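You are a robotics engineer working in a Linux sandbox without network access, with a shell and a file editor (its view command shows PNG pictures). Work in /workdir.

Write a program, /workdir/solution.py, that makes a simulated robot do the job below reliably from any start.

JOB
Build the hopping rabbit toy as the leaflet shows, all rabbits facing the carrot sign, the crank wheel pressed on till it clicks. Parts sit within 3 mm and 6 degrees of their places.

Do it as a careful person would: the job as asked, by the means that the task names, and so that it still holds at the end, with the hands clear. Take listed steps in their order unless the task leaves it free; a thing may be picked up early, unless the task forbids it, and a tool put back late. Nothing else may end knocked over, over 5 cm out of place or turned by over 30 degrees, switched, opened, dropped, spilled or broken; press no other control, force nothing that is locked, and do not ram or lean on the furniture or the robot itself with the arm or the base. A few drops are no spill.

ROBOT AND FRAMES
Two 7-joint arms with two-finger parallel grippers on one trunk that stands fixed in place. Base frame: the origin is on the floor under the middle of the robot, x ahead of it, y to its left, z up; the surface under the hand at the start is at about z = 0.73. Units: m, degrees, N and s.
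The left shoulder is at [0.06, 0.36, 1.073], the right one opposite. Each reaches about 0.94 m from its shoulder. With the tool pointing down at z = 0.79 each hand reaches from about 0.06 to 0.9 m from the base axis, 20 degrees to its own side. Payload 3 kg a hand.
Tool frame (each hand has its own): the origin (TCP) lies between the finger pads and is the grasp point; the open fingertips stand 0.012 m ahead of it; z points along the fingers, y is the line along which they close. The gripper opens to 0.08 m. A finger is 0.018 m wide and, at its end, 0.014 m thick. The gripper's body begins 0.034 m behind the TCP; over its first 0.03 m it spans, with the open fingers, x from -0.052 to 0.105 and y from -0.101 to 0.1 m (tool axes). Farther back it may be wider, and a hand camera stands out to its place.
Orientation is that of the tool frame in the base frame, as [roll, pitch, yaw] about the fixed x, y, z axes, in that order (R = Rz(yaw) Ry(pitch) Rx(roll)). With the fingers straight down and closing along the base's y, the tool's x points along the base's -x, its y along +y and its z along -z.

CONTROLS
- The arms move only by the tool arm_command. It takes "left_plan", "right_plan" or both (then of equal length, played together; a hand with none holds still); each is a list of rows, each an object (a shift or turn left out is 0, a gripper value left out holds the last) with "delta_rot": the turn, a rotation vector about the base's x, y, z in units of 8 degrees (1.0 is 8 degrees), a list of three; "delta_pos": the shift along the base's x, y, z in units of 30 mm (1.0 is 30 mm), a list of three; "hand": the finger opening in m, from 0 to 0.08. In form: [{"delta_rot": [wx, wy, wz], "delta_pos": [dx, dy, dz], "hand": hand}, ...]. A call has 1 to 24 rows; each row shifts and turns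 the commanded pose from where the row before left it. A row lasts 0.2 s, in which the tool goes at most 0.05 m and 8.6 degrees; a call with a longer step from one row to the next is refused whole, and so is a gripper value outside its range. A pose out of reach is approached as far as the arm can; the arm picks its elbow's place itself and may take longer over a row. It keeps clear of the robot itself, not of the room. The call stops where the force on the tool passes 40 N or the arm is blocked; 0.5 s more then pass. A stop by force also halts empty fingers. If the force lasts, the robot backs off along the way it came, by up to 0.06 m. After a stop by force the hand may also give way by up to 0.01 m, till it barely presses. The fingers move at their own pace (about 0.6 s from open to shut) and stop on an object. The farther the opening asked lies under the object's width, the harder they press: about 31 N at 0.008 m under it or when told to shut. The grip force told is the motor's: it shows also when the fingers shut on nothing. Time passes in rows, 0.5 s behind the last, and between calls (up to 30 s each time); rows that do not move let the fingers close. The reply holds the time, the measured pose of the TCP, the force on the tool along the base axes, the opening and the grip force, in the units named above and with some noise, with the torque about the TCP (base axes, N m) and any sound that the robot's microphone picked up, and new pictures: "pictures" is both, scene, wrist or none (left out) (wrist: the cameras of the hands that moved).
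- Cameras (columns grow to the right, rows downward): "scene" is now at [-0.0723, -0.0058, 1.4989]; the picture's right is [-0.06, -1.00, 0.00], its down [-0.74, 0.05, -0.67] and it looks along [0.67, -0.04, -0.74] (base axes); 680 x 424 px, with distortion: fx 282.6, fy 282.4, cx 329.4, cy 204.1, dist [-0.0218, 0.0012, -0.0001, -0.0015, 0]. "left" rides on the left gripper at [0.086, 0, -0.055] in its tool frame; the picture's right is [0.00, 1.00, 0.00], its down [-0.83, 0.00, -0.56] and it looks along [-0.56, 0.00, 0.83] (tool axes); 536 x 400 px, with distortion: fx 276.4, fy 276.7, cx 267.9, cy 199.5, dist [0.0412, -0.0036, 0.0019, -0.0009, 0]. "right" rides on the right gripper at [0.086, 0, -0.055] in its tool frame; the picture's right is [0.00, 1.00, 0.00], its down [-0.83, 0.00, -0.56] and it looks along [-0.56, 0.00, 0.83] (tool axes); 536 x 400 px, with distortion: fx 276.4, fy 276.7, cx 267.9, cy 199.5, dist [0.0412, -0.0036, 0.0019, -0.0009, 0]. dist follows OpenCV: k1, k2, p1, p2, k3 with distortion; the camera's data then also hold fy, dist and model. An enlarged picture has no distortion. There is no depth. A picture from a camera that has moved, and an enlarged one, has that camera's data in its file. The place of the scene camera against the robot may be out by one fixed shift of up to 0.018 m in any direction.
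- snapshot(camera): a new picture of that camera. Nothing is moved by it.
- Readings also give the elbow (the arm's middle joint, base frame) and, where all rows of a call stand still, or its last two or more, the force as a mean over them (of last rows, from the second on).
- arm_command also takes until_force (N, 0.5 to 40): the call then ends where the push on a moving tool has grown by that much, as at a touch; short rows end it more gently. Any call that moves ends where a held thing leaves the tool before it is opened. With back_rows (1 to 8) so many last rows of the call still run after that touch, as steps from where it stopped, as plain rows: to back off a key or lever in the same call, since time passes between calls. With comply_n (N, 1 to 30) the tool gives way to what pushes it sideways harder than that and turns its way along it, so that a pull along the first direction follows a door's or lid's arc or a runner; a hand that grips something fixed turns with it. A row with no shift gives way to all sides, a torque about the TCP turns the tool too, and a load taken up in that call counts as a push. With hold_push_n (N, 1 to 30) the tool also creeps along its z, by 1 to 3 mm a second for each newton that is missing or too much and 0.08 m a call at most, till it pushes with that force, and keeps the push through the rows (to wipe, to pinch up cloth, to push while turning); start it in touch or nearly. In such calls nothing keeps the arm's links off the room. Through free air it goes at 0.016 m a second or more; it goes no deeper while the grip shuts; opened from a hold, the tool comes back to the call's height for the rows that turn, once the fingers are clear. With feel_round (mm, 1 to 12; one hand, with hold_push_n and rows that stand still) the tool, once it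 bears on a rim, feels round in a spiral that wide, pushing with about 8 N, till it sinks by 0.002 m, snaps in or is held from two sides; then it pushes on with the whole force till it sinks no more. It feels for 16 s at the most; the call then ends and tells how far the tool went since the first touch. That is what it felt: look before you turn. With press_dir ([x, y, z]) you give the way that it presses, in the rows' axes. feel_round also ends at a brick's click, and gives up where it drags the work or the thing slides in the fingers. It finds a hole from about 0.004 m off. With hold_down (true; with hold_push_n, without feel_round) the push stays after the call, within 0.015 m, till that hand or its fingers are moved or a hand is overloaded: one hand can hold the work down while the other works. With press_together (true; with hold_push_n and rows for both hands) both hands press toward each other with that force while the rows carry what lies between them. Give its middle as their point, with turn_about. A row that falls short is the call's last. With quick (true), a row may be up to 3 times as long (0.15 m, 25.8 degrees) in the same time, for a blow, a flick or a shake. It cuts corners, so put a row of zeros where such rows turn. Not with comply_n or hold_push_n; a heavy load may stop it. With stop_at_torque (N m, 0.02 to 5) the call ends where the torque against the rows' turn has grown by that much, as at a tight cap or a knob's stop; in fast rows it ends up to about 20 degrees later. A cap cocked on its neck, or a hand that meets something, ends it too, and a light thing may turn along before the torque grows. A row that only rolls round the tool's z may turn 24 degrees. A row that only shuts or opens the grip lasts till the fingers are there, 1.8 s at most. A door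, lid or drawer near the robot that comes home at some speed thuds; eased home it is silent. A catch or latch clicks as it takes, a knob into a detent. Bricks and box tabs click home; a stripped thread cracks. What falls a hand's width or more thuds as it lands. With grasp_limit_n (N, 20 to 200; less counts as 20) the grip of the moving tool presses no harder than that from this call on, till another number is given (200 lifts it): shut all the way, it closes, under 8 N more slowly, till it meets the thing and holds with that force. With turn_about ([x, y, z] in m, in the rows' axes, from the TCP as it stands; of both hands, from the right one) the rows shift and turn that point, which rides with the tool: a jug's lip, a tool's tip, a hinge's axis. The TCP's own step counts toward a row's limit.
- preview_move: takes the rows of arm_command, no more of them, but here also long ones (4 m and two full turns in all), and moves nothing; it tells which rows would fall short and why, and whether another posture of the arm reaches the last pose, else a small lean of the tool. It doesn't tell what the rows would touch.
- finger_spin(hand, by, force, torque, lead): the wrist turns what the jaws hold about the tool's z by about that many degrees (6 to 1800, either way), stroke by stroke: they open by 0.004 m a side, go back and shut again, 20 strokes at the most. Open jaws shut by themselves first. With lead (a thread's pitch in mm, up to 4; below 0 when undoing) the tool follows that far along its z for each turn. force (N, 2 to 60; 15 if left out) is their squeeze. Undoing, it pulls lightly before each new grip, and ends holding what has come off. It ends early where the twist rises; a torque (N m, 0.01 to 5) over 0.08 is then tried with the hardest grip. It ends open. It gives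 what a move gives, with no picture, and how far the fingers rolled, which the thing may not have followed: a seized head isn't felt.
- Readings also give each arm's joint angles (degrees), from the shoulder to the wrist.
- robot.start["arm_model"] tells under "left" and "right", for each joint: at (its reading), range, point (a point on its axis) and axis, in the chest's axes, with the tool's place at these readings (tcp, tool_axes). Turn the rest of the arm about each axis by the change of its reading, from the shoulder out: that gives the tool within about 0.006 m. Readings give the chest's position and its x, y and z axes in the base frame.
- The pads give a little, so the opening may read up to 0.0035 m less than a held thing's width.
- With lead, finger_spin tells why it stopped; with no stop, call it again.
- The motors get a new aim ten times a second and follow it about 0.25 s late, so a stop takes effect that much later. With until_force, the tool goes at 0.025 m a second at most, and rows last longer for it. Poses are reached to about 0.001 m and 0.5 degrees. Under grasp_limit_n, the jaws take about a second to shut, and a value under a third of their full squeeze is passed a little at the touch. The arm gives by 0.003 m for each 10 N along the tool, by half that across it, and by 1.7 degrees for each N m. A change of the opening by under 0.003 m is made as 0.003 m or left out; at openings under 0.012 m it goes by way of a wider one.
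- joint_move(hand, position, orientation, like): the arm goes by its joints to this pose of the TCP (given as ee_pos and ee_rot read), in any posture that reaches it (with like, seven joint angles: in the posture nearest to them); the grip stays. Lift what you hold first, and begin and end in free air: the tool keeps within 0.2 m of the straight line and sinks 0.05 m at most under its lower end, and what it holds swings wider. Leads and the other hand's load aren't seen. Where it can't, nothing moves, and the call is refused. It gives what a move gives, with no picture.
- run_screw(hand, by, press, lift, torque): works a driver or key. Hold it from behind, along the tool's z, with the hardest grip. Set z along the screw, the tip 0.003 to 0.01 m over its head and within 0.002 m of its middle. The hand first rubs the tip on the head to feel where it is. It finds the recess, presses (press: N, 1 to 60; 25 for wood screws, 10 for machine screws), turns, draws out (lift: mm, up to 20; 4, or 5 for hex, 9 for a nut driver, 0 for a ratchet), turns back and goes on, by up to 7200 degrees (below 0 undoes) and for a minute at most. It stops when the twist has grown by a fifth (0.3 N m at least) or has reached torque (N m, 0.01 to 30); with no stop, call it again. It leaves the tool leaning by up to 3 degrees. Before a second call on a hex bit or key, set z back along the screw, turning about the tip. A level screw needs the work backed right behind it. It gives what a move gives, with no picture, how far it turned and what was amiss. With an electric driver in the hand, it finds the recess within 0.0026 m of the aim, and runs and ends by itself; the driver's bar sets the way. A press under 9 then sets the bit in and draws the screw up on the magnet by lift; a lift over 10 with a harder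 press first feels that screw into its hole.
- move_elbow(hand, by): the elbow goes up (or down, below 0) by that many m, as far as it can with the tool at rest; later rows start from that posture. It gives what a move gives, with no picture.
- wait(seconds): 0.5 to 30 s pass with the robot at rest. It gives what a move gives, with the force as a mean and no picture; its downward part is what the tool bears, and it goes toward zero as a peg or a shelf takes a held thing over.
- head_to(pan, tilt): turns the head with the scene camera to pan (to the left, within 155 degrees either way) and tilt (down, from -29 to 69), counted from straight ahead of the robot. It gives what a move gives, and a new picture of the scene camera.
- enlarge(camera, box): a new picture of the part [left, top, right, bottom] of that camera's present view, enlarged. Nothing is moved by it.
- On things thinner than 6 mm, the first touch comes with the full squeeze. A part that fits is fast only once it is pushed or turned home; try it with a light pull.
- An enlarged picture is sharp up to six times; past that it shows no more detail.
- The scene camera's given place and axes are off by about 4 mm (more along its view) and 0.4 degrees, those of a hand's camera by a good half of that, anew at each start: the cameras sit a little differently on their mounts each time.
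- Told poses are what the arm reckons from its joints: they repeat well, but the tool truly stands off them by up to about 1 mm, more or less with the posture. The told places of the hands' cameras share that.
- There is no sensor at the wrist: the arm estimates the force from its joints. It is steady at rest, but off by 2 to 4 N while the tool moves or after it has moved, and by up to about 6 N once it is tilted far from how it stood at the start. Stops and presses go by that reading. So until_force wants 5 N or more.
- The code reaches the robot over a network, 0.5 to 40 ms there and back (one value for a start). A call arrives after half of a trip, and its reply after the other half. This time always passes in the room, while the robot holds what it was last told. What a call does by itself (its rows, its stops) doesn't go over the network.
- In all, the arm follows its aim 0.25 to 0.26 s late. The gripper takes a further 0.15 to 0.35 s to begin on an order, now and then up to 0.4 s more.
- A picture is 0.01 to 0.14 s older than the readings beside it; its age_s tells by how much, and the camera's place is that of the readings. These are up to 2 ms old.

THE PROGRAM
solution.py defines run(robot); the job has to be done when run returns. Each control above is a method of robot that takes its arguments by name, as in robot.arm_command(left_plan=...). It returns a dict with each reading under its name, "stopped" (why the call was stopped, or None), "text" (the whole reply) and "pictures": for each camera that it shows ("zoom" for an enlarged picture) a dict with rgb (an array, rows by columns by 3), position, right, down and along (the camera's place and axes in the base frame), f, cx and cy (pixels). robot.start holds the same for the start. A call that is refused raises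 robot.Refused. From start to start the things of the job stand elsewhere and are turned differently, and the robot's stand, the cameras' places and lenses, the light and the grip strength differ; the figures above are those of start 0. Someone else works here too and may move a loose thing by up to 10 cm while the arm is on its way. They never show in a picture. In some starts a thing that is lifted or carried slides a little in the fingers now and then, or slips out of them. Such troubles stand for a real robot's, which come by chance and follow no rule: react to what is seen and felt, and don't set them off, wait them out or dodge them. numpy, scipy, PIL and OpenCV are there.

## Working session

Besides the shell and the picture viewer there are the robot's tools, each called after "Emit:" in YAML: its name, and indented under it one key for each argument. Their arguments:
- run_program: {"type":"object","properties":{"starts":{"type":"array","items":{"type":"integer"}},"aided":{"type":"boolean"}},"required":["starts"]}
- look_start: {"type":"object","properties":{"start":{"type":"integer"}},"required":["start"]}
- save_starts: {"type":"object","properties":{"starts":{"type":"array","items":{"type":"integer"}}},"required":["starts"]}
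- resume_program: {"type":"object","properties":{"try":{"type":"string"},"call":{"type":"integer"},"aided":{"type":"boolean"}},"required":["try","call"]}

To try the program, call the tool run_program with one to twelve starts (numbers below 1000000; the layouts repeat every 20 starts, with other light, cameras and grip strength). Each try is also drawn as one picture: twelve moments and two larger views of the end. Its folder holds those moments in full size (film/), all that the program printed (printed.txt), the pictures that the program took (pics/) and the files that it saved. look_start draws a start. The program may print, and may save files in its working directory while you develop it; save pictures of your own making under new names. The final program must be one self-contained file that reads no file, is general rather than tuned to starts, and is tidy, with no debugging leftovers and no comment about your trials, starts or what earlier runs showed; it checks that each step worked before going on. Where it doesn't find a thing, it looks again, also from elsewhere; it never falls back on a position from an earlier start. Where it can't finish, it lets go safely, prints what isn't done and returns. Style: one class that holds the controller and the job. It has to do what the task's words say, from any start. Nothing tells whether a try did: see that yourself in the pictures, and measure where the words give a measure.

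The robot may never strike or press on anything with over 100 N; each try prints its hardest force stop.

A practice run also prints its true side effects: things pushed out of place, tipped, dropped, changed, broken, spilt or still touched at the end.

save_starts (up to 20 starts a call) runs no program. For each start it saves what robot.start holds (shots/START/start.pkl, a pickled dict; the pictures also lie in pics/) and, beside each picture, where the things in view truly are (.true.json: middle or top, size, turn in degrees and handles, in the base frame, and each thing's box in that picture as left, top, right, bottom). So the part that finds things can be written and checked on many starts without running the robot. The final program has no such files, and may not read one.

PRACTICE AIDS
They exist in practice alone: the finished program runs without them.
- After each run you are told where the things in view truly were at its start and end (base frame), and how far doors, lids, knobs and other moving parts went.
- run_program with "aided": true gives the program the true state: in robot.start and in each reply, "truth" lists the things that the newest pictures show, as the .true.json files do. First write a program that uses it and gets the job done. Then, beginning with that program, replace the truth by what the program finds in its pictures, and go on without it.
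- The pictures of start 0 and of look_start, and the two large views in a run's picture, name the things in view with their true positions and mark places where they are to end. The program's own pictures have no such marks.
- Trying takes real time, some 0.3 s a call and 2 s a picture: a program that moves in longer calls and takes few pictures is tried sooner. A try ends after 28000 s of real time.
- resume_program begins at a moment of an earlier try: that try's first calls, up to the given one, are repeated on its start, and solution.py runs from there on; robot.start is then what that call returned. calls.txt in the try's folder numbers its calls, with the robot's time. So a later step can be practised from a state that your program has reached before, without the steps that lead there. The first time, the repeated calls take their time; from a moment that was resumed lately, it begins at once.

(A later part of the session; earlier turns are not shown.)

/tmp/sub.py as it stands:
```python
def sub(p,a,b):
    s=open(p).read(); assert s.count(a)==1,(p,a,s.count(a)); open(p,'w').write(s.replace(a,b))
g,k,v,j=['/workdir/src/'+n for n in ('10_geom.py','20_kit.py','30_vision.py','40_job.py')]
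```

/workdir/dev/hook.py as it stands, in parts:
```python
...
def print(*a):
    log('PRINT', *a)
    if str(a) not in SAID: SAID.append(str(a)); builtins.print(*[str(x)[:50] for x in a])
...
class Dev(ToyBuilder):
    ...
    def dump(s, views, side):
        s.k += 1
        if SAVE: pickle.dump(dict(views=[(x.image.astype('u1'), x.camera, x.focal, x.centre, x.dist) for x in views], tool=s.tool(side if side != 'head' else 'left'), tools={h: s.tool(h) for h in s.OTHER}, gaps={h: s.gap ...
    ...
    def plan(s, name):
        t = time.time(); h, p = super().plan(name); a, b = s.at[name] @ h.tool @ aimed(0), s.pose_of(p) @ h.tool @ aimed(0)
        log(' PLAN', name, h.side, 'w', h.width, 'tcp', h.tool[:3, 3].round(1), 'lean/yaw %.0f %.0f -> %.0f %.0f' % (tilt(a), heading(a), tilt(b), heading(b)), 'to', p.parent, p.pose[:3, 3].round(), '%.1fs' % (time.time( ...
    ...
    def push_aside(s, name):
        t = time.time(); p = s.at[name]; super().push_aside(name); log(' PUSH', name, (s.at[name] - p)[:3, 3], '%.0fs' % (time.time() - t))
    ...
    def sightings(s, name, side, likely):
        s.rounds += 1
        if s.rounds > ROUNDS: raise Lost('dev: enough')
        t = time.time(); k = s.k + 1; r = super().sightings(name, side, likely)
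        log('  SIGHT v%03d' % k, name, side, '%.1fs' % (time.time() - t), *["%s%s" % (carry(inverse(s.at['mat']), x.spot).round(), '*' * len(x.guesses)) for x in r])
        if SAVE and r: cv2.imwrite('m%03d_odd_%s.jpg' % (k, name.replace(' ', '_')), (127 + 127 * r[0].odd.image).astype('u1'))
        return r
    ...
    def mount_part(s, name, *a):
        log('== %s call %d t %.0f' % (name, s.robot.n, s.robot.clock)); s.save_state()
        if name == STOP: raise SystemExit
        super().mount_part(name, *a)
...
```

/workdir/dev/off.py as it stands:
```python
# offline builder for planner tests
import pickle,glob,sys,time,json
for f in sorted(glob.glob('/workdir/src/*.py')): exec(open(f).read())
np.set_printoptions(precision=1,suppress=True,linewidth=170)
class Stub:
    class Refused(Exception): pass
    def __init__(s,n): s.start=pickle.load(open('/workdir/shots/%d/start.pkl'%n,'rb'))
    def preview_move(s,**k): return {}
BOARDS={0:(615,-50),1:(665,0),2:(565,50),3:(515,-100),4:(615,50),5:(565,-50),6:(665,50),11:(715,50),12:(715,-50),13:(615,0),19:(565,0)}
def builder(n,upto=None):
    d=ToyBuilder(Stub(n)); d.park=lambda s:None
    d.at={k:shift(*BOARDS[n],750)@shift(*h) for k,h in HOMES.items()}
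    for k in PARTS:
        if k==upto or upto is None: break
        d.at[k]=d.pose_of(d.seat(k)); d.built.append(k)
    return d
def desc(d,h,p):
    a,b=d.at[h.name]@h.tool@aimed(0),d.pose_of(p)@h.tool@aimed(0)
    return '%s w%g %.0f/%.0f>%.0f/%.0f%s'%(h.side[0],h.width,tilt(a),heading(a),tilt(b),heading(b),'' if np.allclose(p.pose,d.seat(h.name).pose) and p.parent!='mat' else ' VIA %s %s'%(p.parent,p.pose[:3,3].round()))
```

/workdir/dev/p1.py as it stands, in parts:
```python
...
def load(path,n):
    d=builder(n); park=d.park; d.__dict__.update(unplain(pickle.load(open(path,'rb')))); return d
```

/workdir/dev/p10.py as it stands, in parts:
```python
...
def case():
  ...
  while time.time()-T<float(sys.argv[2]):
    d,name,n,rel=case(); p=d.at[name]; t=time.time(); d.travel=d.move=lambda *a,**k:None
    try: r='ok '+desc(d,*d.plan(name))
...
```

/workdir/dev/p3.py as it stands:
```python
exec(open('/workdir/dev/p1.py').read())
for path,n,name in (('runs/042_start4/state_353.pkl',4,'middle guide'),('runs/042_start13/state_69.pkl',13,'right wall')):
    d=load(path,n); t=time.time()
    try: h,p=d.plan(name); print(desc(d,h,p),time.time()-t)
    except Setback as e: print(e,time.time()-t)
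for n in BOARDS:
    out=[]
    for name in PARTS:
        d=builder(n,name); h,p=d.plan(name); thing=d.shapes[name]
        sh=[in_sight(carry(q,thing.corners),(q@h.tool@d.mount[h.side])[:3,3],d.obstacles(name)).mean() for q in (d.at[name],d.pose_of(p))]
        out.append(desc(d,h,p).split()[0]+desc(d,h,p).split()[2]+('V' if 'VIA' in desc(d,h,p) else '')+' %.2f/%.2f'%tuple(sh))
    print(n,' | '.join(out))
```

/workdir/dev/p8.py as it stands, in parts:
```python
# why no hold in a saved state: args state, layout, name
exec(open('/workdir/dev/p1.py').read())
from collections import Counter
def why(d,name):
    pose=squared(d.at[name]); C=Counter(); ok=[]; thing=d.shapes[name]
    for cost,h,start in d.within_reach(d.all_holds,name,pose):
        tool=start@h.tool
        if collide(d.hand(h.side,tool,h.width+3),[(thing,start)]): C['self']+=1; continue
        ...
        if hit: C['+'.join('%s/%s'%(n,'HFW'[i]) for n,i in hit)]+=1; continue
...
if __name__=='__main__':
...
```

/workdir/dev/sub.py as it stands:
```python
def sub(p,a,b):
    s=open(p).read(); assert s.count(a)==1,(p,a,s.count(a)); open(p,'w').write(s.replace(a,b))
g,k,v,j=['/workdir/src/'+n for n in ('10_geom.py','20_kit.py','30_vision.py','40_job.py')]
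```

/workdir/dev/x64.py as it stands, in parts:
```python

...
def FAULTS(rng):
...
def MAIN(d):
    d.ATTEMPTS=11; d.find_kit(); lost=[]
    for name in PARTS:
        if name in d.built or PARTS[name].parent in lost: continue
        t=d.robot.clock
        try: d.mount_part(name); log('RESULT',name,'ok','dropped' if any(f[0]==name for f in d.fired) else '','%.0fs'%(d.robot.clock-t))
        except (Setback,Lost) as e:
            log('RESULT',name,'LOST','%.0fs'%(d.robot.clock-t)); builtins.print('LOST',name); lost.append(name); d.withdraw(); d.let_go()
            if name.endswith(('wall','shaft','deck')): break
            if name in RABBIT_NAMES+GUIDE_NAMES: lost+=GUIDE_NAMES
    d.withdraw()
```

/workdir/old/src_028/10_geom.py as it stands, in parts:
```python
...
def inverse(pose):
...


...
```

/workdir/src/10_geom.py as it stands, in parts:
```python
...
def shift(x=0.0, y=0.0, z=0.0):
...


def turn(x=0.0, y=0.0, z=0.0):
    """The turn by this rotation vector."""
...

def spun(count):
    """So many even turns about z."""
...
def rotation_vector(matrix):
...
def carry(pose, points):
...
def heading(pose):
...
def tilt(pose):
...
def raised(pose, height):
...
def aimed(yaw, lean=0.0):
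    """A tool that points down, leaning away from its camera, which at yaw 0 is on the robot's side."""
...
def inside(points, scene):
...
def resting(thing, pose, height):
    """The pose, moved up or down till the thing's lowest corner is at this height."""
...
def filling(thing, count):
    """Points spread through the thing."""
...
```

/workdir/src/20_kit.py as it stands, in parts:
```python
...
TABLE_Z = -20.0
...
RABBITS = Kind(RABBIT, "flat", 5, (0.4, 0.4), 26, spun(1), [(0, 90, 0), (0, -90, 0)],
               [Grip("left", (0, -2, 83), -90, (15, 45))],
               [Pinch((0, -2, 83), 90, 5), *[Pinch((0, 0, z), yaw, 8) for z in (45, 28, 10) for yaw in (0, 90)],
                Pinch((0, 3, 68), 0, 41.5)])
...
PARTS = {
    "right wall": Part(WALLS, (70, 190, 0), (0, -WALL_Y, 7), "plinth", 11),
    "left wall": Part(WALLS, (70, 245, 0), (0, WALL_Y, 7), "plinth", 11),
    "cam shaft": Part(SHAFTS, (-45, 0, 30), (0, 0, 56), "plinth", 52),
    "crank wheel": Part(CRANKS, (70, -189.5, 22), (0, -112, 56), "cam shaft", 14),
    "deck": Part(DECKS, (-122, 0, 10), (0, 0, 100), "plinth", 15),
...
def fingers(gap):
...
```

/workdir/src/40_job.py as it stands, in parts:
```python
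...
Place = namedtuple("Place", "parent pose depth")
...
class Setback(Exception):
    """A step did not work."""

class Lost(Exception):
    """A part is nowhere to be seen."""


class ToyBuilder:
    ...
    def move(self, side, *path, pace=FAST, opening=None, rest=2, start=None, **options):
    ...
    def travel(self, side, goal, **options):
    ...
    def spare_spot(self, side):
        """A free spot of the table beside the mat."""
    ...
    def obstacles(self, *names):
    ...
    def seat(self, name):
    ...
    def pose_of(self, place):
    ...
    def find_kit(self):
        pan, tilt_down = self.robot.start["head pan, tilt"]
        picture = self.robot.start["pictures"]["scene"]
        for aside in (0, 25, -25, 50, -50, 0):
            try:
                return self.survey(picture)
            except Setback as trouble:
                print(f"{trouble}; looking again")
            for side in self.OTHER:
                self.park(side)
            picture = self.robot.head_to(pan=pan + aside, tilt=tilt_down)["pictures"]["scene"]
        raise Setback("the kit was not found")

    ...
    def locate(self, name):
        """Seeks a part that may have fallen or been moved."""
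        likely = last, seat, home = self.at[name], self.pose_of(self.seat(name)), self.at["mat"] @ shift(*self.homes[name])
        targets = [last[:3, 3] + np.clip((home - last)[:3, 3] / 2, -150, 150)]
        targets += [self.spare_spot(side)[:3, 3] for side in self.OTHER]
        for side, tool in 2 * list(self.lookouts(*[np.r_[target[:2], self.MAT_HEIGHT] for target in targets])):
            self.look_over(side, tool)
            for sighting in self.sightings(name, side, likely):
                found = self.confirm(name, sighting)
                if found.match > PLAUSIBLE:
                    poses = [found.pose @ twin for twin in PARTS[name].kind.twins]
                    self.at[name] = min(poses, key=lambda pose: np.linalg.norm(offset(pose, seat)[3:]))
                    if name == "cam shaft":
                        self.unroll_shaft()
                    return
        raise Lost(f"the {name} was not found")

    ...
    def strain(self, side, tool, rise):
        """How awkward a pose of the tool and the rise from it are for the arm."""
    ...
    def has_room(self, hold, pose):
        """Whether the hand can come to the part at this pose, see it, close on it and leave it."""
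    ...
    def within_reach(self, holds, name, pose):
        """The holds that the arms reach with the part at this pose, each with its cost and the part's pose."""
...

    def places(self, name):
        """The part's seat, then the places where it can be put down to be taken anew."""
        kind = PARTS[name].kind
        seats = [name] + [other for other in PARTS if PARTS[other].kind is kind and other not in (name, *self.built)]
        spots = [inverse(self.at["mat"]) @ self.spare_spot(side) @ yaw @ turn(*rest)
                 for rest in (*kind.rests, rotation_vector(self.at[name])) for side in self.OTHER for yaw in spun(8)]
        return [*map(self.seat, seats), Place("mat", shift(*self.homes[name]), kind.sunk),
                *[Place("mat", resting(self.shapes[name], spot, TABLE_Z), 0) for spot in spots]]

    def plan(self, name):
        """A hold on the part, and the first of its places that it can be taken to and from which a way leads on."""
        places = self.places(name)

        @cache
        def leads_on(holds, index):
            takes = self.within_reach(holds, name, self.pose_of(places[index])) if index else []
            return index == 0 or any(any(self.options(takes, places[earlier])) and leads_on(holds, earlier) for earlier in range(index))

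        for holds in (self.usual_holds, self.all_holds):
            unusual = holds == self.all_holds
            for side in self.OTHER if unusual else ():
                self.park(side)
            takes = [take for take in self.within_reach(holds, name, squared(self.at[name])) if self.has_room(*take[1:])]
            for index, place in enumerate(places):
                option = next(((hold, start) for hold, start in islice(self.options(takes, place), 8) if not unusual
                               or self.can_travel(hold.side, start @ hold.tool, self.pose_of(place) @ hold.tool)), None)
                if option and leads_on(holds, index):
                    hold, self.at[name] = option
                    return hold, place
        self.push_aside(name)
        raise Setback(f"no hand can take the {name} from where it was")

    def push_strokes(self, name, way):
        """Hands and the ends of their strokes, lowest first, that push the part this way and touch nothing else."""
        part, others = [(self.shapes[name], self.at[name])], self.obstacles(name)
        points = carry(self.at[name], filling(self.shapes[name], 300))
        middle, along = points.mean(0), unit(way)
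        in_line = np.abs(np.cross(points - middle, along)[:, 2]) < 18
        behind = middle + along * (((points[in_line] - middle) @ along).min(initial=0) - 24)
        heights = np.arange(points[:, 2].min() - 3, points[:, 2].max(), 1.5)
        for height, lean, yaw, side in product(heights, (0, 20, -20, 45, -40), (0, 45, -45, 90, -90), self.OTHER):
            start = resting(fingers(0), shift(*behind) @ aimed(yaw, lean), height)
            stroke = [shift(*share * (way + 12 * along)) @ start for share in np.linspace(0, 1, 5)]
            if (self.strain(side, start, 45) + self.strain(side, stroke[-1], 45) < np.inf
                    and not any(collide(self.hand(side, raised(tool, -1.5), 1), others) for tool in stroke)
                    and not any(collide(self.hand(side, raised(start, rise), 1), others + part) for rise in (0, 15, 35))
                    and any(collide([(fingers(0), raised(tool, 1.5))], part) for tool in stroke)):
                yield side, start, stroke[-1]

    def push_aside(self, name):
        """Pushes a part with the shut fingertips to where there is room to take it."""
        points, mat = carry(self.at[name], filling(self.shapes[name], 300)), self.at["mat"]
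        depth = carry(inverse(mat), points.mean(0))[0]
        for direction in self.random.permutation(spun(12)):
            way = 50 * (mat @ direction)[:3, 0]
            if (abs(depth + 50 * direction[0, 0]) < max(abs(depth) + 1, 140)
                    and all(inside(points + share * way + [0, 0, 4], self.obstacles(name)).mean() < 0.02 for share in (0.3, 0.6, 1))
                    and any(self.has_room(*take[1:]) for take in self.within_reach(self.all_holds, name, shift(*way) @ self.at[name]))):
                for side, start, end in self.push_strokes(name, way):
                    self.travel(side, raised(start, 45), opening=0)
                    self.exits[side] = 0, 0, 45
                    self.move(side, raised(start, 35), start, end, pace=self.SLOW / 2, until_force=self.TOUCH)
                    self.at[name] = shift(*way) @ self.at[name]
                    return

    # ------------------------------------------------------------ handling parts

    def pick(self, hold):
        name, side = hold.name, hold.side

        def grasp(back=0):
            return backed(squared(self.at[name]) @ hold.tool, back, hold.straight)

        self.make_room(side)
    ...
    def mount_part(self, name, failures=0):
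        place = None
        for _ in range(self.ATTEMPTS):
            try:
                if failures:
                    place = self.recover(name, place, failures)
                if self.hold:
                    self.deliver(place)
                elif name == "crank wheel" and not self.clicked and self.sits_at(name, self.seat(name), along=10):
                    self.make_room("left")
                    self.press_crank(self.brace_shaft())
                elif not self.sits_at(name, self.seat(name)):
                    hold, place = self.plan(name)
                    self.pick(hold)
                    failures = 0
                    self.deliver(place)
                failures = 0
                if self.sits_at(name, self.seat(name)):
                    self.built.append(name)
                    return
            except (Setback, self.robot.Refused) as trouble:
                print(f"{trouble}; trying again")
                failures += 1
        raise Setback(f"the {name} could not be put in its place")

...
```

```bash
cd /workdir; python - <<'E'
exec(open('/workdir/dev/sub.py').read())
sub(j,'''class Lost(Exception):
    """A part is nowhere to be seen."""
''','''class Failure(Exception):
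    """The job can't be finished."""
''')
sub(j,'raise Lost(f"the {name} was not found")','raise Failure(f"the {name} was not found")')
sub(j,'raise Setback(f"the {name} could not be put in its place")','raise Failure(f"the {name} could not be put in its place")')
sub(j,'raise Setback("the kit was not found")','raise Failure("the kit was not found")')
s=open(j).read(); a=s.index('    def places(self, name):'); b=s.index('    def plan(self, name):')
s=s[:a]+'''    def places(self, name):
        """The part's seat, then the places where it can be put down to be taken anew."""
        kind = PARTS[name].kind
        peers = [other for other in PARTS if PARTS[other].kind is kind and other != name]
        seats = [name] + [other for other in peers if other not in self.built]
        holders = [shift(*self.homes[other]) @ yaw for other in (name, *peers) if other in (name, *self.built)
                   for yaw in spun(4 if kind is RABBITS else 1)]
        spots = [inverse(self.at["mat"]) @ self.spare_spot(side) @ yaw @ turn(*rest)
                 for rest in (*kind.rests, rotation_vector(self.at[name])) for side in self.OTHER for yaw in spun(8)]
        return [*map(self.seat, seats), *[Place("mat", holder, kind.sunk) for holder in holders],
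                *[Place("mat", resting(self.shapes[name], spot, TABLE_Z), 0) for spot in spots]]

'''+s[b:]
open(j,'w').write(s)
sub(j,'''        self.push_aside(name)
        raise Setback(f"no hand can take the {name} from where it was")
''','''        self.make_way(name)
        raise Setback(f"no hand can take the {name} from where it was")

    def make_way(self, name):
        """Mounts the next part of the same step first; with none left, pushes this one aside."""
        later = list(PARTS)[list(PARTS).index(name) + 1:]
        peers = [other for other in later if PARTS[other].kind is PARTS[name].kind and other not in self.built]
        if peers:
            self.mount_part(peers[0])
        else:
            self.push_aside(name)
''')
s=open(j).read(); a=s.index('    def push_aside(self, name):'); b=s.index('    # ------------------------------------------------------------ handling parts')
s=s[:a]+'''    def push_aside(self, name):
        """Pushes a part with the shut fingertips to where there is room to take it."""
        points, mat, others = carry(self.at[name], filling(self.shapes[name], 300)), self.at["mat"], self.obstacles(name)
        depth = carry(inverse(mat), points.mean(0))[0]
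        for length, direction in product((50, 100, 150), self.random.permutation(spun(12))):
            way = length * (mat @ direction)[:3, 0]
            on_table = abs(depth + length * direction[0, 0]) < max(abs(depth) + 1, 140)
            free = all(inside(points + share * way + [0, 0, 4], others).mean() < 0.02 for share in np.linspace(0.2, 1, 5))
            takes = self.within_reach(self.all_holds, name, shift(*way) @ self.at[name]) if on_table and free else []
            if any(self.has_room(hold, start) for _, hold, start in takes):
                for side, start, end in self.push_strokes(name, way):
                    self.travel(side, raised(start, 45), opening=0)
                    self.exits[side] = 0, 0, 45
                    self.move(side, raised(start, 35), start, end, pace=self.SLOW / 2, until_force=self.TOUCH)
                    self.at[name] = shift(*way) @ self.at[name]
                    return

'''+s[b:]
open(j,'w').write(s)
sub(j,'for share in np.linspace(0, 1, 5)]\n            if (self.strain(side, start, 45)','for share in np.linspace(0, 1, 8)]\n            if (self.strain(side, start, 45)')
sub('/workdir/dev/hook.py',"raise Lost('dev: enough')","raise Failure('dev: enough')")
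sub('/workdir/dev/x64.py',"(Setback,Lost)","(Setback,Failure)")
s=open('/workdir/dev/p10.py').read(); a=s.index("    d,name,n,rel=case(); p=d.at[name]")
s=s[:a]+'''    d,name,n,rel=case(); p=d.at[name]; t=time.time(); d.travel=d.move=lambda *a,**k:None; pre=''
    def mount(o): d.at[o]=d.pose_of(d.seat(o)); d.built.append(o)
    d.mount_part=mount
    for i in range(5):
        q,nb=d.at[name],len(d.built)
        try: r='ok '+desc(d,*d.plan(name)); break
        except Setback as e:
            if len(d.built)>nb: pre+='WAIT '
            elif (d.at[name]!=q).any(): pre+='PUSH%.0f '%np.linalg.norm(d.at[name]-q); r='NONE'
            else: r='NONE'; break
    if r=='NONE': pickle.dump((name,n,p),open('/tmp/case_%s_%s_%d.pkl'%(r,name.split()[-1],rel[1]),'wb'))
    print(pre+r[:4].strip(),name,'L%d'%n,rel.round(),'%.0fs'%(time.time()-t),r[3:],flush=True)
'''
open('/workdir/dev/p10.py','w').write(s)
E
rm -f /tmp/case_*; (OMP_NUM_THREADS=1 timeout 540 python dev/p10.py 3 420 rabbit > /tmp/pa.txt 2>&1) & OMP_NUM_THREADS=1 timeout 540 python dev/p10.py 2 420 rabbit > /tmp/pb.txt 2>&1; wait; cat /tmp/pa.txt /tmp/pb.txt | grep -c '^ok';  cat /tmp/pa.txt /tmp/pb.txt | grep -v '^ok' | cut -c1-110
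```

```text
197
WAIT WAIT ok l yellow rabbit L2 [-40. 179.   4.] 5s l w41.5 0/-101>0/0 VIA mat [-40. 490. -16.]
WAIT ok l yellow rabbit L4 [ -1. 213.   4.] 3s l w8 0/-2>0/-135 VIA mat [-40. 490. -16.]
WAIT ok l yellow rabbit L0 [-10. 211.   4.] 7s l w8 0/-71>0/0 VIA mat [-40. 490. -16.]
WAIT ok l yellow rabbit L11 [-39. 283.   4.] 2s l w8 0/-79>0/0 VIA mat [-40. 490. -16.]
WAIT ok l pink rabbit L11 [-19. 207.   4.] 3s l w8 30/-51>60/0 VIA mat [-70. 242.   0.]
WAIT ok l yellow rabbit L4 [ -9. 179.   4.] 4s l w41.5 45/103>45/0 VIA left guide [  0.   0. -27.]
WAIT ok l pink rabbit L19 [-11. 149.   4.] 4s l w8 37/102>53/0 VIA mat [-70. 242.   0.]
PUSH50 ok l white rabbit L3 [-57. 145.   4.] 4s l w41.5 45/35>45/-90 VIA mat [-70. 170.   0.]
WAIT ok l yellow rabbit L0 [-17. 303.   4.] 2s l w41.5 37/-48>52/-0 VIA left guide [  0.   0. -27.]
WAIT ok l yellow rabbit L1 [-43. 311.   4.] 3s l w8 15/69>15/0 VIA mat [-40. 490. -16.]
WAIT WAIT PUSH100 ok l yellow rabbit L6 [-16.  -4.   4.] 27s l w8 8/-99>8/0 VIA mat [-40. 490. -16.]
WAIT WAIT PUSH50 ok l yellow rabbit L11 [-94. 305.   4.] 3s l w8 0/-43>0/-135 VIA mat [-40. 490. -16.]
WAIT WAIT PUSH50 ok l yellow rabbit L11 [-54. 191.   4.] 3s l w8 0/-27>0/-135 VIA mat [-40. 490. -16.]
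WAIT WAIT ok l yellow rabbit L1 [-18. 158.   4.] 6s l w8 30/78>60/-0 VIA mat [-70. 314.   0.]
WAIT WAIT PUSH50 ok l yellow rabbit L4 [-57.  46.   4.] 24s l w41.5 30/-71>60/0 VIA mat [-70. 314.   0.]
WAIT WAIT PUSH50 ok l yellow rabbit L0 [  7. 177.   4.] 10s l w8 30/37>60/-90 VIA mat [-70. 314.   0.]
WAIT ok l yellow rabbit L1 [-121.  256.    4.] 8s l w8 30/-100>60/0 VIA mat [-70. 314.   0.]
WAIT WAIT PUSH50 ok l yellow rabbit L11 [-51. 206.   4.] 6s l w8 0/-17>0/-135 VIA mat [-40. 490. -16.]
NONE white rabbit L2 [-57. 128.   4.] 1s E
WAIT ok l pink rabbit L19 [-37. 190.   4.] 2s l w8 8/-41>8/-135 VIA mat [-40. 490. -16.]
WAIT PUSH50 ok l pink rabbit L5 [-98. 265.   4.] 5s l w8 0/35>0/0 VIA mat [-40. 490. -16.]
WAIT WAIT ok l yellow rabbit L11 [-27. 171.   4.] 2s l w41.5 0/-31>0/0 VIA mat [-40. 490. -16.]
WAIT NONE pink rabbit L2 [-46. 245.   4.] 8s E
WAIT ok l yellow rabbit L1 [-96. 299.   4.] 2s l w8 8/-48>7/0 VIA mat [-40. 490. -16.]
WAIT ok l yellow rabbit L19 [ -4. 194.   4.] 10s l w8 30/-105>60/-0 VIA mat [-70. 314.   0.]
WAIT ok l yellow rabbit L4 [-37. 239.   4.] 4s l w8 38/-101>37/-135 VIA mat [-40. 490. -16.]
WAIT ok l yellow rabbit L19 [-31. 243.   4.] 4s l w8 8/92>8/-0 VIA mat [-40. 490. -16.]
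WAIT ok l yellow rabbit L6 [-35. 294.   4.] 1s l w8 8/41>8/-135 VIA mat [-40. 490. -16.]
PUSH50 ok l white rabbit L6 [-16. 114.   4.] 11s l w41.5 37/83>53/-90 VIA mat [-70. 170.   0.]
WAIT ok l yellow rabbit L1 [-43. 250.   4.] 4s l w8 15/90>15/0 VIA mat [-40. 490. -16.]
WAIT WAIT NONE yellow rabbit L19 [-16. 114.   4.] 21s E
WAIT WAIT PUSH50 ok l yellow rabbit L13 [-53. 128.   4.] 8s l w8 30/39>60/0 VIA mat [-70. 314.   0.]
WAIT ok l yellow rabbit L5 [-13. 212.   4.] 6s l w41.5 37/123>52/-90 VIA mat [-70. 314.   0.]
NONE white rabbit L11 [-104.  178.    4.] 3s E
WAIT ok l yellow rabbit L1 [-28. 227.   4.] 2s l w8 38/17>52/-90 VIA mat [-70. 314.   0.]
WAIT PUSH100 ok l pink rabbit L5 [-16.  68.   4.] 25s l w8 30/-108>60/-0 VIA mat [-70. 242.   0.]
WAIT PUSH50 ok l pink rabbit L4 [-48. 259.   4.] 2s l w41.5 30/-39>60/-90 VIA mat [-70. 242.   0.]
WAIT ok l pink rabbit L5 [-13. 146.   4.] 5s l w8 0/96>0/0 VIA mat [-40. 490. -16.]
WAIT ok l pink rabbit L11 [-41. 181.   4.] 2s l w8 7/126>8/-0 VIA mat [-40. 490. -16.]
WAIT PUSH50 ok l pink rabbit L1 [-46. 226.   4.] 4s l w41.5 30/39>60/-90 VIA mat [-70. 242.   0.]
WAIT PUSH100 ok l pink rabbit L5 [-55. 275.   4.] 11s l w8 30/-41>60/0 VIA mat [-70. 242.   0.]
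WAIT WAIT NONE yellow rabbit L2 [ 92. 162.   4.] 4s E
PUSH50 ok l white rabbit L11 [-39. 142.   4.] 5s l w8 0/36>0/-0 VIA mat [-40. 490. -16.]
WAIT ok l yellow rabbit L2 [-32. 178.   4.] 6s l w8 8/-68>8/0 VIA mat [-40. 490. -16.]
```

```bash
cd /workdir; (OMP_NUM_THREADS=1 timeout 560 python dev/p10.py 5 400 guide,sign > /tmp/pa.txt 2>&1) & OMP_NUM_THREADS=1 timeout 560 python dev/p10.py 6 400 wall,wheel > /tmp/pb.txt 2>&1; wait; for f in /tmp/pa.txt /tmp/pb.txt; do grep '^ok' $f | awk '{print $4}' | sort | uniq -c | tr '\n' ' '; echo; grep -v '^ok' $f | cut -c1-110; done
```

```text
     29 guide       8 sign 
PUSH50 ok r carrot sign L1 [ -22. -143.    3.] 9s r w9.6 15/22>15/0 VIA mat [ -40. -490.  -18.]
NONE carrot sign L0 [ 145. -130.    3.] 13s E
     21 wall      24 wheel 
PUSH50 ok r crank wheel L19 [  56. -167.   22.] 16s r w43 17/7>17/89 VIA mat [  70. -190.   22.]
WAIT NONE right wall L12 [-37.   3.   3.] 5s E
WAIT NONE right wall L2 [  2. 240.   3.] 8s E
WAIT PUSH50 ok l right wall L3 [143. 238.   3.] 10s l w44 23/-70>23/-45 VIA mat [-40. 490. -18.]
WAIT NONE right wall L3 [147. 188.   3.] 8s E
NONE crank wheel L11 [ 142. -132.   22.] 7s E
PUSH50 ok r crank wheel L11 [  56. -148.   22.] 11s r w43 8/4>8/-90 VIA mat [ -40. -490.    2.]
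WAIT NONE right wall L11 [  9. 196.   3.] 4s E
NONE left wall L11 [ -8. 180.   3.] 4s E
WAIT NONE right wall L11 [  4. 216.   3.] 4s E
PUSH50 ok l left wall L19 [136. 271.   3.] 4s l w12 30/87>60/90
WAIT NONE right wall L13 [131. 189.   3.] 3s E
NONE left wall L2 [ -7. 207.   3.] 4s E
WAIT PUSH50 ok l right wall L19 [144. 280.   3.] 4s l w44 23/-10>23/-45 VIA mat [-40. 490. -18.]
PUSH50 PUSH100 ok l left wall L1 [140. 228.   3.] 2s l w46 30/39>60/90
WAIT PUSH50 ok l right wall L1 [132. 222.   3.] 3s l w46 52/101>38/-90
WAIT ok l right wall L3 [146. 190.   3.] 6s l w44 30/-61>30/-45 VIA mat [-40. 490. -18.]
WAIT NONE right wall L5 [ -3. 222.   3.] 13s E
WAIT NONE right wall L12 [-17. 250.   3.] 8s E
WAIT NONE right wall L4 [ -3. 239.   3.] 7s E
WAIT NONE right wall L11 [133. 187.   3.] 2s E
PUSH50 ok l left wall L5 [109. 332.   3.] 7s l w44 23/22>23/-45 VIA mat [-40. 490. -18.]
WAIT NONE right wall L0 [  1. 241.   3.] 13s E
PUSH50 ok l left wall L12 [120. 325.   3.] 3s l w44 23/-8>23/-45 VIA mat [-40. 490. -18.]
WAIT ok l right wall L2 [130. 301.   3.] 4s l w44 23/64>22/-45 VIA mat [-40. 490. -18.]
WAIT NONE right wall L11 [-19. 185.   3.] 6s E
PUSH50 PUSH50 ok r crank wheel L4 [ 150. -238.   11.] 20s r w43 20/71>20/71 VIA mat [ -40. -490.    7.]
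WAIT NONE right wall L4 [-12. 210.   3.] 9s E
WAIT ok l right wall L1 [145. 235.   3.] 1s l w12 30/-123>60/-90
```

```bash
cd /workdir; timeout 250 python dev/p3.py 2>&1 | cut -c1-200 | tail -14; cat dev/p1.py | head -20; cat > /tmp/a.py <<'E'
exec(open('/workdir/dev/p1.py').read().split('if __name__')[0])
d=load('/workdir/runs/047_start218/state_370.pkl',5); d.travel=d.move=lambda *a,**k:None
print(desc(d,*d.plan('left guide')))
p=d.at['left guide']; t=time.time(); d.push_aside('left guide'); print((d.at['left guide']-p)[:3,3],time.time()-t)
E
timeout 250 python /tmp/a.py
```

```text
l w22 15/-0>15/-90 VIA mat [-40. 490.  -9.] 3.9690353870391846
r w12 30/90>60/90 1.5621368885040283
0 l0/0>0/0 1.00/0.93 | l0/0>0/0 1.00/0.93 | l0/-90>0/-90 1.00/0.82 | r15/-90>15/-90 1.00/0.31 | l0/-90>0/-90 1.00/0.90 | r0/0>0/0 0.86/0.79 | r0/0>0/0 0.86/0.79 | r0/0>0/0 0.86/0.79 | l15/-90>15/-90 0
1 l0/0>0/0 1.00/0.93 | l0/0>0/0 1.00/0.93 | l0/-90>0/-90 1.00/0.82 | r15/-90>15/-90 1.00/0.31 | l0/-90>0/-90 1.00/0.90 | r0/0>0/0 0.86/0.79 | r0/0>0/0 0.86/0.79 | r0/0>0/0 0.86/0.79 | l15/-90>15/-90 0
2 l0/0>0/0 1.00/0.93 | l0/0>0/0 1.00/0.93 | l0/-90>0/-90 1.00/0.82 | r15/-90>15/-90 1.00/0.31 | l0/-90>0/-90 1.00/0.90 | r0/0>0/0 0.86/0.79 | r0/0>0/0 0.86/0.79 | r0/0>0/0 0.86/0.79 | l15/-90>15/-90 0
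3 l0/0>0/0 1.00/0.93 | l0/0>0/0 1.00/0.93 | l0/-90>0/-90 1.00/0.82 | r15/-90>15/-90 1.00/0.31 | l0/-90>0/-90 1.00/0.90 | r0/0>0/0 0.86/0.79 | r0/0>0/0 0.86/0.79 | r0/0>0/0 0.86/0.79 | l15/-90>15/-90 0
4 l0/0>0/0 1.00/0.93 | l0/0>0/0 1.00/0.93 | l0/-90>0/-90 1.00/0.82 | r15/-90>15/-90 1.00/0.31 | l0/-90>0/-90 1.00/0.90 | r0/0>0/0 0.86/0.79 | r0/0>0/0 0.86/0.79 | r0/0>0/0 0.86/0.79 | l15/-90>15/-90 0
5 l0/0>0/0 1.00/0.93 | l0/0>0/0 1.00/0.93 | l0/-90>0/-90 1.00/0.82 | r15/-90>15/-90 1.00/0.31 | l0/-90>0/-90 1.00/0.90 | r0/0>0/0 0.86/0.79 | r0/0>0/0 0.86/0.79 | r0/0>0/0 0.86/0.79 | l15/-90>15/-90 0
6 l0/0>0/0 1.00/0.93 | l0/0>0/0 1.00/0.93 | l0/-90>0/-90 1.00/0.81 | r15/-90>15/-90 1.00/0.31 | l0/-90>0/-90 1.00/0.90 | l0/0>0/0 0.86/0.79 | r0/0>0/0 0.86/0.79 | r0/0>0/0 0.86/0.79 | l15/-90>15/-90 0
11 l5/0>5/0 1.00/0.93 | l0/0>0/0 1.00/0.93 | l0/-90>0/-90 1.00/0.83 | r15/-90>15/-90 1.00/0.31 | l0/-90>0/-90 1.00/0.90 | l0/0>0/0 0.86/0.79 | r15/0>15/0 0.86/0.71 | r5/0>5/0 0.86/0.79 | l15/-90>15/-9
12 l0/0>0/0V 1.00/0.93 | l0/0>0/0 1.00/0.93 | r0/90>0/90 0.98/0.76 | r15/-90>15/-90 1.00/0.31 | r0/90>0/90 1.00/0.90 | r5/0>5/0 0.86/0.79 | r0/0>0/0 0.86/0.79 | r0/0>0/0 0.86/0.79 | l40/-90>40/-90 0.9
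13 l0/0>0/0 1.00/0.93 | l0/0>0/0 1.00/0.93 | l0/-90>0/-90 1.00/0.82 | r15/-90>15/-90 1.00/0.31 | l0/-90>0/-90 1.00/0.90 | r0/0>0/0 0.86/0.79 | r0/0>0/0 0.86/0.79 | r0/0>0/0 0.86/0.79 | l15/-90>15/-90 
19 l0/0>0/0 1.00/0.93 | l0/0>0/0 1.00/0.93 | l0/-90>0/-90 1.00/0.82 | r15/-90>15/-90 1.00/0.31 | l0/-90>0/-90 1.00/0.90 | r0/0>0/0 0.86/0.79 | r0/0>0/0 0.86/0.79 | r0/0>0/0 0.86/0.79 | l15/-90>15/-90 
exec(open('/workdir/dev/off.py').read())
def unplain(v):
    if isinstance(v, dict): return {k: unplain(x) for k, x in v.items()}
    if isinstance(v, list): return [unplain(x) for x in v]
    if isinstance(v, tuple): return tuple(unplain(x) for x in v[1]) if v[0] == 'tuple' else globals()[v[0]](*[unplain(x) for x in v[1]])
    return v
def load(path,n):
    d=builder(n); park=d.park; d.__dict__.update(unplain(pickle.load(open(path,'rb')))); return dTraceback (most recent call last):
  File "/tmp/a.py", line 3, in <module>
    print(desc(d,*d.plan('left guide')))
                  ~~~~~~^^^^^^^^^^^^^^
  File "<string>", line 592, in plan
  File "<string>", line 600, in make_way
  File "<string>", line 904, in mount_part
  File "<string>", line 648, in pick
  File "<string>", line 261, in look
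AttributeError: 'Stub' object has no attribute 'snapshot'
```

```bash
cd /workdir; python dev/p8.py runs/047_start218/state_370.pkl 5 'left guide'; cat > /tmp/a.py <<'E'
exec(open('/workdir/dev/p1.py').read().split('if __name__')[0])
d=load('/workdir/runs/047_start218/state_370.pkl',5); d.travel=d.move=lambda *a,**k:None
p=d.at['left guide']; t=time.time(); d.push_aside('left guide'); print((d.at['left guide']-p)[:3,3],time.time()-t)
d.at['left guide']=p; name='left guide'; pts=carry(p,filling(d.shapes[name],300))
for a in range(0,360,30):
    way=50*turn(z=a)[:3,0]
    print(a,[round(inside(pts+s*way+[0,0,4],d.obstacles(name)).mean(),2) for s in np.linspace(.2,1,5)], any(d.has_room(h,s) for _,h,s in d.within_reach(d.all_holds,name,shift(*way)@p)), next(((s,tilt(a@aimed(0)).round(),heading(a@aimed(0)).round()) for s,a,b in d.push_strokes(name,way)),None))
E
timeout 450 python /tmp/a.py; sed -n '140,260p' src/10_geom.py
```

```text
left guide [ -28.6 -122.3   26.2  173.1   46.6    0.1] [('right wall/H+cam shaft/H+deck/H', 220), ('mat/F', 212), ('right wall/H+cam shaft/H+crank wheel/H+deck/H', 202), ('mat/F+right wall/H+deck/H', 166), ('mat/F+right wall/H+cam shaft/H+deck/H', 130), ('mat/H+mat/F+cam shaft/H+deck/H', 122), ('mat/F+right wall/H+cam shaft/H+crank wheel/H+deck/H', 120), ('cam shaft/H+deck/H', 80), ('self', 76), ('mat/H+mat/F+plinth/H+cam shaft/H', 76), ('mat/F+plinth/F+right wall/H+cam shaft/H+crank wheel/H+deck/H', 63), ('mat/H+mat/F', 60)] 0 []
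[0. 0. 0.] 42.3703830242157
0 [np.float64(0.0), np.float64(0.0), np.float64(0.02), np.float64(0.22), np.float64(0.34)] False None
30 [np.float64(0.0), np.float64(0.0), np.float64(0.01), np.float64(0.23), np.float64(0.51)] False None
60 [np.float64(0.0), np.float64(0.0), np.float64(0.0), np.float64(0.0), np.float64(0.01)] False None
90 [np.float64(0.03), np.float64(0.09), np.float64(0.02), np.float64(0.0), np.float64(0.0)] True None
120 [np.float64(0.09), np.float64(0.24), np.float64(0.27), np.float64(0.01), np.float64(0.0)] True None
150 [np.float64(0.04), np.float64(0.26), np.float64(0.22), np.float64(0.09), np.float64(0.0)] True None
180 [np.float64(0.0), np.float64(0.0), np.float64(0.0), np.float64(0.0), np.float64(0.0)] True None
210 [np.float64(0.0), np.float64(0.0), np.float64(0.0), np.float64(0.0), np.float64(0.0)] True None
240 [np.float64(0.0), np.float64(0.0), np.float64(0.0), np.float64(0.0), np.float64(0.02)] True None
270 [np.float64(0.0), np.float64(0.0), np.float64(0.0), np.float64(0.0), np.float64(0.0)] True None
300 [np.float64(0.0), np.float64(0.0), np.float64(0.0), np.float64(0.0), np.float64(0.0)] True None
330 [np.float64(0.0), np.float64(0.0), np.float64(0.0), np.float64(0.0), np.float64(0.0)] True None

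def block(x, y, z):
    return prism(rectangle(x[1] - x[0], y[1] - y[0], np.mean(x), np.mean(y)), *z)


def prism_edges(body):
    """Each edge as its ends, the normals of its two faces, and whether it is a crease."""
    edges = []
    up = np.array([0.0, 0.0, 1.0])
    for index, ring in enumerate(body.rings):
        middle = ring.mean(0)
        low, high = (np.c_[middle + (ring - middle) * (1 if index else scale), np.full(len(ring), z)]
                     for scale, z in zip(body.taper, (body.low, body.high)))
        sides = unit(np.cross(np.roll(low, -1, 0) - low, high - low))
        for i, side in enumerate(sides):
            j = (i + 1) % len(ring)
            edges.append((low[i], low[j], -up, -up if index else side, True))
            edges.append((high[i], high[j], up, up if index else side, True))
            if index == 0:
                edges.append((low[i], high[i], sides[i - 1], side, sides[i - 1] @ side < 0.87))
    spin = body.frame[:3, :3]
    return [(carry(body.frame, np.array([a, b])), np.array([spin @ m, spin @ n]), crease)
            for a, b, m, n, crease in edges]


def shape(*prisms, lines=None):
    """Prisms as one rigid thing; with lines, these stand for its edges."""
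    if lines is None:
        edges = [edge for body in prisms for edge in prism_edges(body)]
    else:
        edges = [(np.array(line, float), np.zeros((2, 3)), True) for line in lines]
    ends, normals, sharp = (np.array(column) for column in zip(*edges))
    return Shape(prisms, ends, normals, sharp, np.unique(ends.reshape(-1, 3).round(2), axis=0))


def joined(*placed):
    """The (shape, pose) pairs as one shape."""
    prisms = [body._replace(frame=pose @ body.frame, centre=carry(pose, body.centre))
              for thing, pose in placed for body in thing.prisms]
    return Shape(prisms, np.vstack([carry(pose, thing.ends) for thing, pose in placed]),
                 np.vstack([thing.normals @ pose[:3, :3].T for thing, pose in placed]),
                 np.concatenate([thing.sharp for thing, _ in placed]),
                 np.vstack([carry(pose, thing.corners) for thing, pose in placed]))


def hidden_by(body, points, eye):
    """Which of the points the prism hides from the eye (all in the prism's frame)."""
    ray = eye - points
    rise = np.where(np.abs(ray[:, 2]) < 1e-9, 1e-9, ray[:, 2])
    caps = np.sort((np.array([[body.low], [body.high]]) - points[:, 2]) / rise, axis=0)
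    enter, leave = np.maximum(caps[0], 0.3 / np.linalg.norm(ray, axis=1)), np.minimum(caps[1], 1.0)
    start = (points + ray * enter[:, None])[:, None, :2]
    run = (ray * (leave - enter)[:, None])[:, None, :2] + [1e-5, 1.7e-5]
    middle = body.rings[0].mean(0)
    rings = [middle + (body.rings[0] - middle) * min(body.taper)] + body.rings[1:]
    corner = np.vstack(rings)
    side = np.vstack([np.roll(ring, -1, 0) for ring in rings]) - corner
    gap = corner - start
    cross = run[..., 0] * side[:, 1] - run[..., 1] * side[:, 0]
    cross = np.where(np.abs(cross) < 1e-12, 1e-12, cross)
    on_ray = (gap[..., 0] * side[:, 1] - gap[..., 1] * side[:, 0]) / cross
    on_side = (gap[..., 0] * run[..., 1] - gap[..., 1] * run[..., 0]) / cross
    crossing = (on_ray > 0) & (on_side >= 0) & (on_side < 1)
    return (leave > enter) & ((crossing & (on_ray < 1)).any(1) | (crossing.sum(1) % 2 == 1))


def in_sight(points, eye, scene):
    """Which points the eye, or each its own eye, sees past the scene's (shape, pose) pairs."""
    seen = np.ones(len(points), bool)
    eye = np.broadcast_to(eye, points.shape)
    ray, reach = unit(points - eye), np.linalg.norm(points - eye, axis=1)
    for thing, pose in scene:
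        for body in thing.prisms:
            centre = carry(pose, body.centre) - eye
            aside = centre - ray * np.clip((ray * centre).sum(1), 0, reach)[:, None]
            near = seen & ((aside * aside).sum(1) < body.radius ** 2)
            if near.any():
                back = inverse(pose @ body.frame)
                seen[near] = ~hidden_by(body, carry(back, points[near]), carry(back, eye[near]))
    return seen


def inside(points, scene):
    return ~in_sight(points, points + 0.2, scene)


def collide(one, other):
    """Whether an edge of either scene runs into a solid of the other."""
    for edges, solids in ((one, other), (other, one)):
        ends = np.vstack([carry(pose, thing.ends) for thing, pose in edges])
        if not in_sight(ends[:, 0], ends[:, 1], solids).all():
            return True
    return False


def resting(thing, pose, height):
    """The pose, moved up or down till the thing's lowest corner is at this height."""
    return raised(pose, height - carry(pose, thing.corners)[:, 2].min())


def bounding_ball(thing):
    middle = (thing.corners.min(0) + thing.corners.max(0)) / 2
    return middle, np.linalg.norm(thing.corners - middle, axis=1).max()


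def filling(thing, count):
    """Points spread through the thing."""
    points = np.random.default_rng(0).uniform(thing.corners.min(0), thing.corners.max(0), (40 * count, 3))
    return points[inside(points, [(thing, np.eye(4))])][:count]
```

```bash
cd /workdir; python - <<'E'
exec(open('/workdir/dev/sub.py').read())
sub(j,'''        heights = np.arange(points[:, 2].min() - 3, points[:, 2].max(), 1.5)
        for height, lean, yaw, side in product(heights, (0, 20, -20, 45, -40), (0, 45, -45, 90, -90), self.OTHER):
            start = resting(fingers(0), shift(*behind) @ aimed(yaw, lean), height)
''','''        heights = points[:, 2].min() + np.array([-1.5, 0, 1.5, 3, 6, 12, 20])
        for aside, height, lean, yaw, side in product((0, 9, -9), heights[heights < points[:, 2].max()],
                                                      (0, 20, -20, 45, -40), (0, 45, -45, 90, -90), self.OTHER):
            start = resting(fingers(0), shift(*behind + aside * np.cross(along, [0, 0, 1])) @ aimed(yaw, lean), height)
''')
E
cat > /tmp/a.py <<'E'
exec(open('/workdir/dev/p1.py').read().split('if __name__')[0])
d=load('/workdir/runs/047_start218/state_370.pkl',5); d.travel=lambda *a,**k:None
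d.move=lambda s,a,b,c,**k: print(s,tilt(b@aimed(0)),heading(b@aimed(0)),carry(inverse(d.at['mat']),b[:3,3]),carry(inverse(d.at['mat']),c[:3,3]))
p=d.at['left guide']; t=time.time(); d.push_aside('left guide'); print((d.at['left guide']-p)[:3,3],time.time()-t)
E
timeout 450 python /tmp/a.py
```

```text
left 20.00000000000001 0.0 [-19.2 -84.6  26. ] [ -19.2 -146.6   26. ]
[  0.1 -50.    0. ] 2.9979441165924072
```

```bash
cd /workdir && wc -l src/*.py && cat mk.sh && ls dev runs | head -150
```

```text
  250 src/10_geom.py
  144 src/20_kit.py
  388 src/30_vision.py
  965 src/40_job.py
 1747 total
#!/bin/bash
# mk.sh final | mk.sh 'python settings' [extra file]
cd /workdir
if [ "$1" = final ]; then cat src/*.py > solution.py; else cat src/*.py dev/hook.py $2 > solution.py; echo "$1" >> solution.py; fi
python -c "import ast;ast.parse(open('solution.py').read())"
dev:
anom.py
base.py
bob.py
calgrid.py
cat.py
dm.py
e1.py
e2.py
e3.py
e4.py
e5.py
e6.py
e7.py
e8.py
founds.pkl
founds_old.pkl
hook.py
lg
loc.py
loc2.py
m1.py
m2.py
m3.py
m4.py
m5.py
m6.py
m7.py
m8.py
m9.py
meas1.py
meas2.py
mont.py
off.py
p1.py
p10.py
p2.py
p3.py
p4.py
p5.py
p6.py
p7.py
p8.py
p9.py
pfit.py
rect.py
s1.py
s2.py
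s3.py
sc.py
sil.py
smoke.py
stats.py
sub.py
t1.py
t2.py
t3.py
t4.py
t5.py
t6.py
t7.py
util.py
vis.py
vv.py
x1.py
x30.py
x31.py
x40.py
x41.py
x42.py
x43.py
x50.py
x51.py
x60.py
x61.py
x62.py
x63.py
x64.py
zoomchk.py

runs:
002_start1
003_start0
004_start0
005_start0
006_start0
007_start0
008_start0
009_start0
010_start12
011_start11
011_start25
011_start3
011_start47
012_start0
013_start0
014_start0
015_start0
016_start0
017_start0
018_start0
019_start0
019_start3
020_start0
020_start3
021_start0
021_start3
022_start0
022_start3
023_start0
023_start3
024_start0
025_start1
025_start11
025_start12
025_start19
025_start2
025_start5
026_start0
027_start10
027_start13
027_start14
027_start15
027_start16
027_start4
027_start6
027_start7
027_start8
027_start9
028_start17
028_start18
028_start20
028_start21
028_start22
028_start23
028_start24
028_start26
028_start27
028_start28
028_start29
028_start30
029_start30
030_start30
031_start30
032_start17
033_start0
033_start12
033_start15
033_start22
033_start27
```

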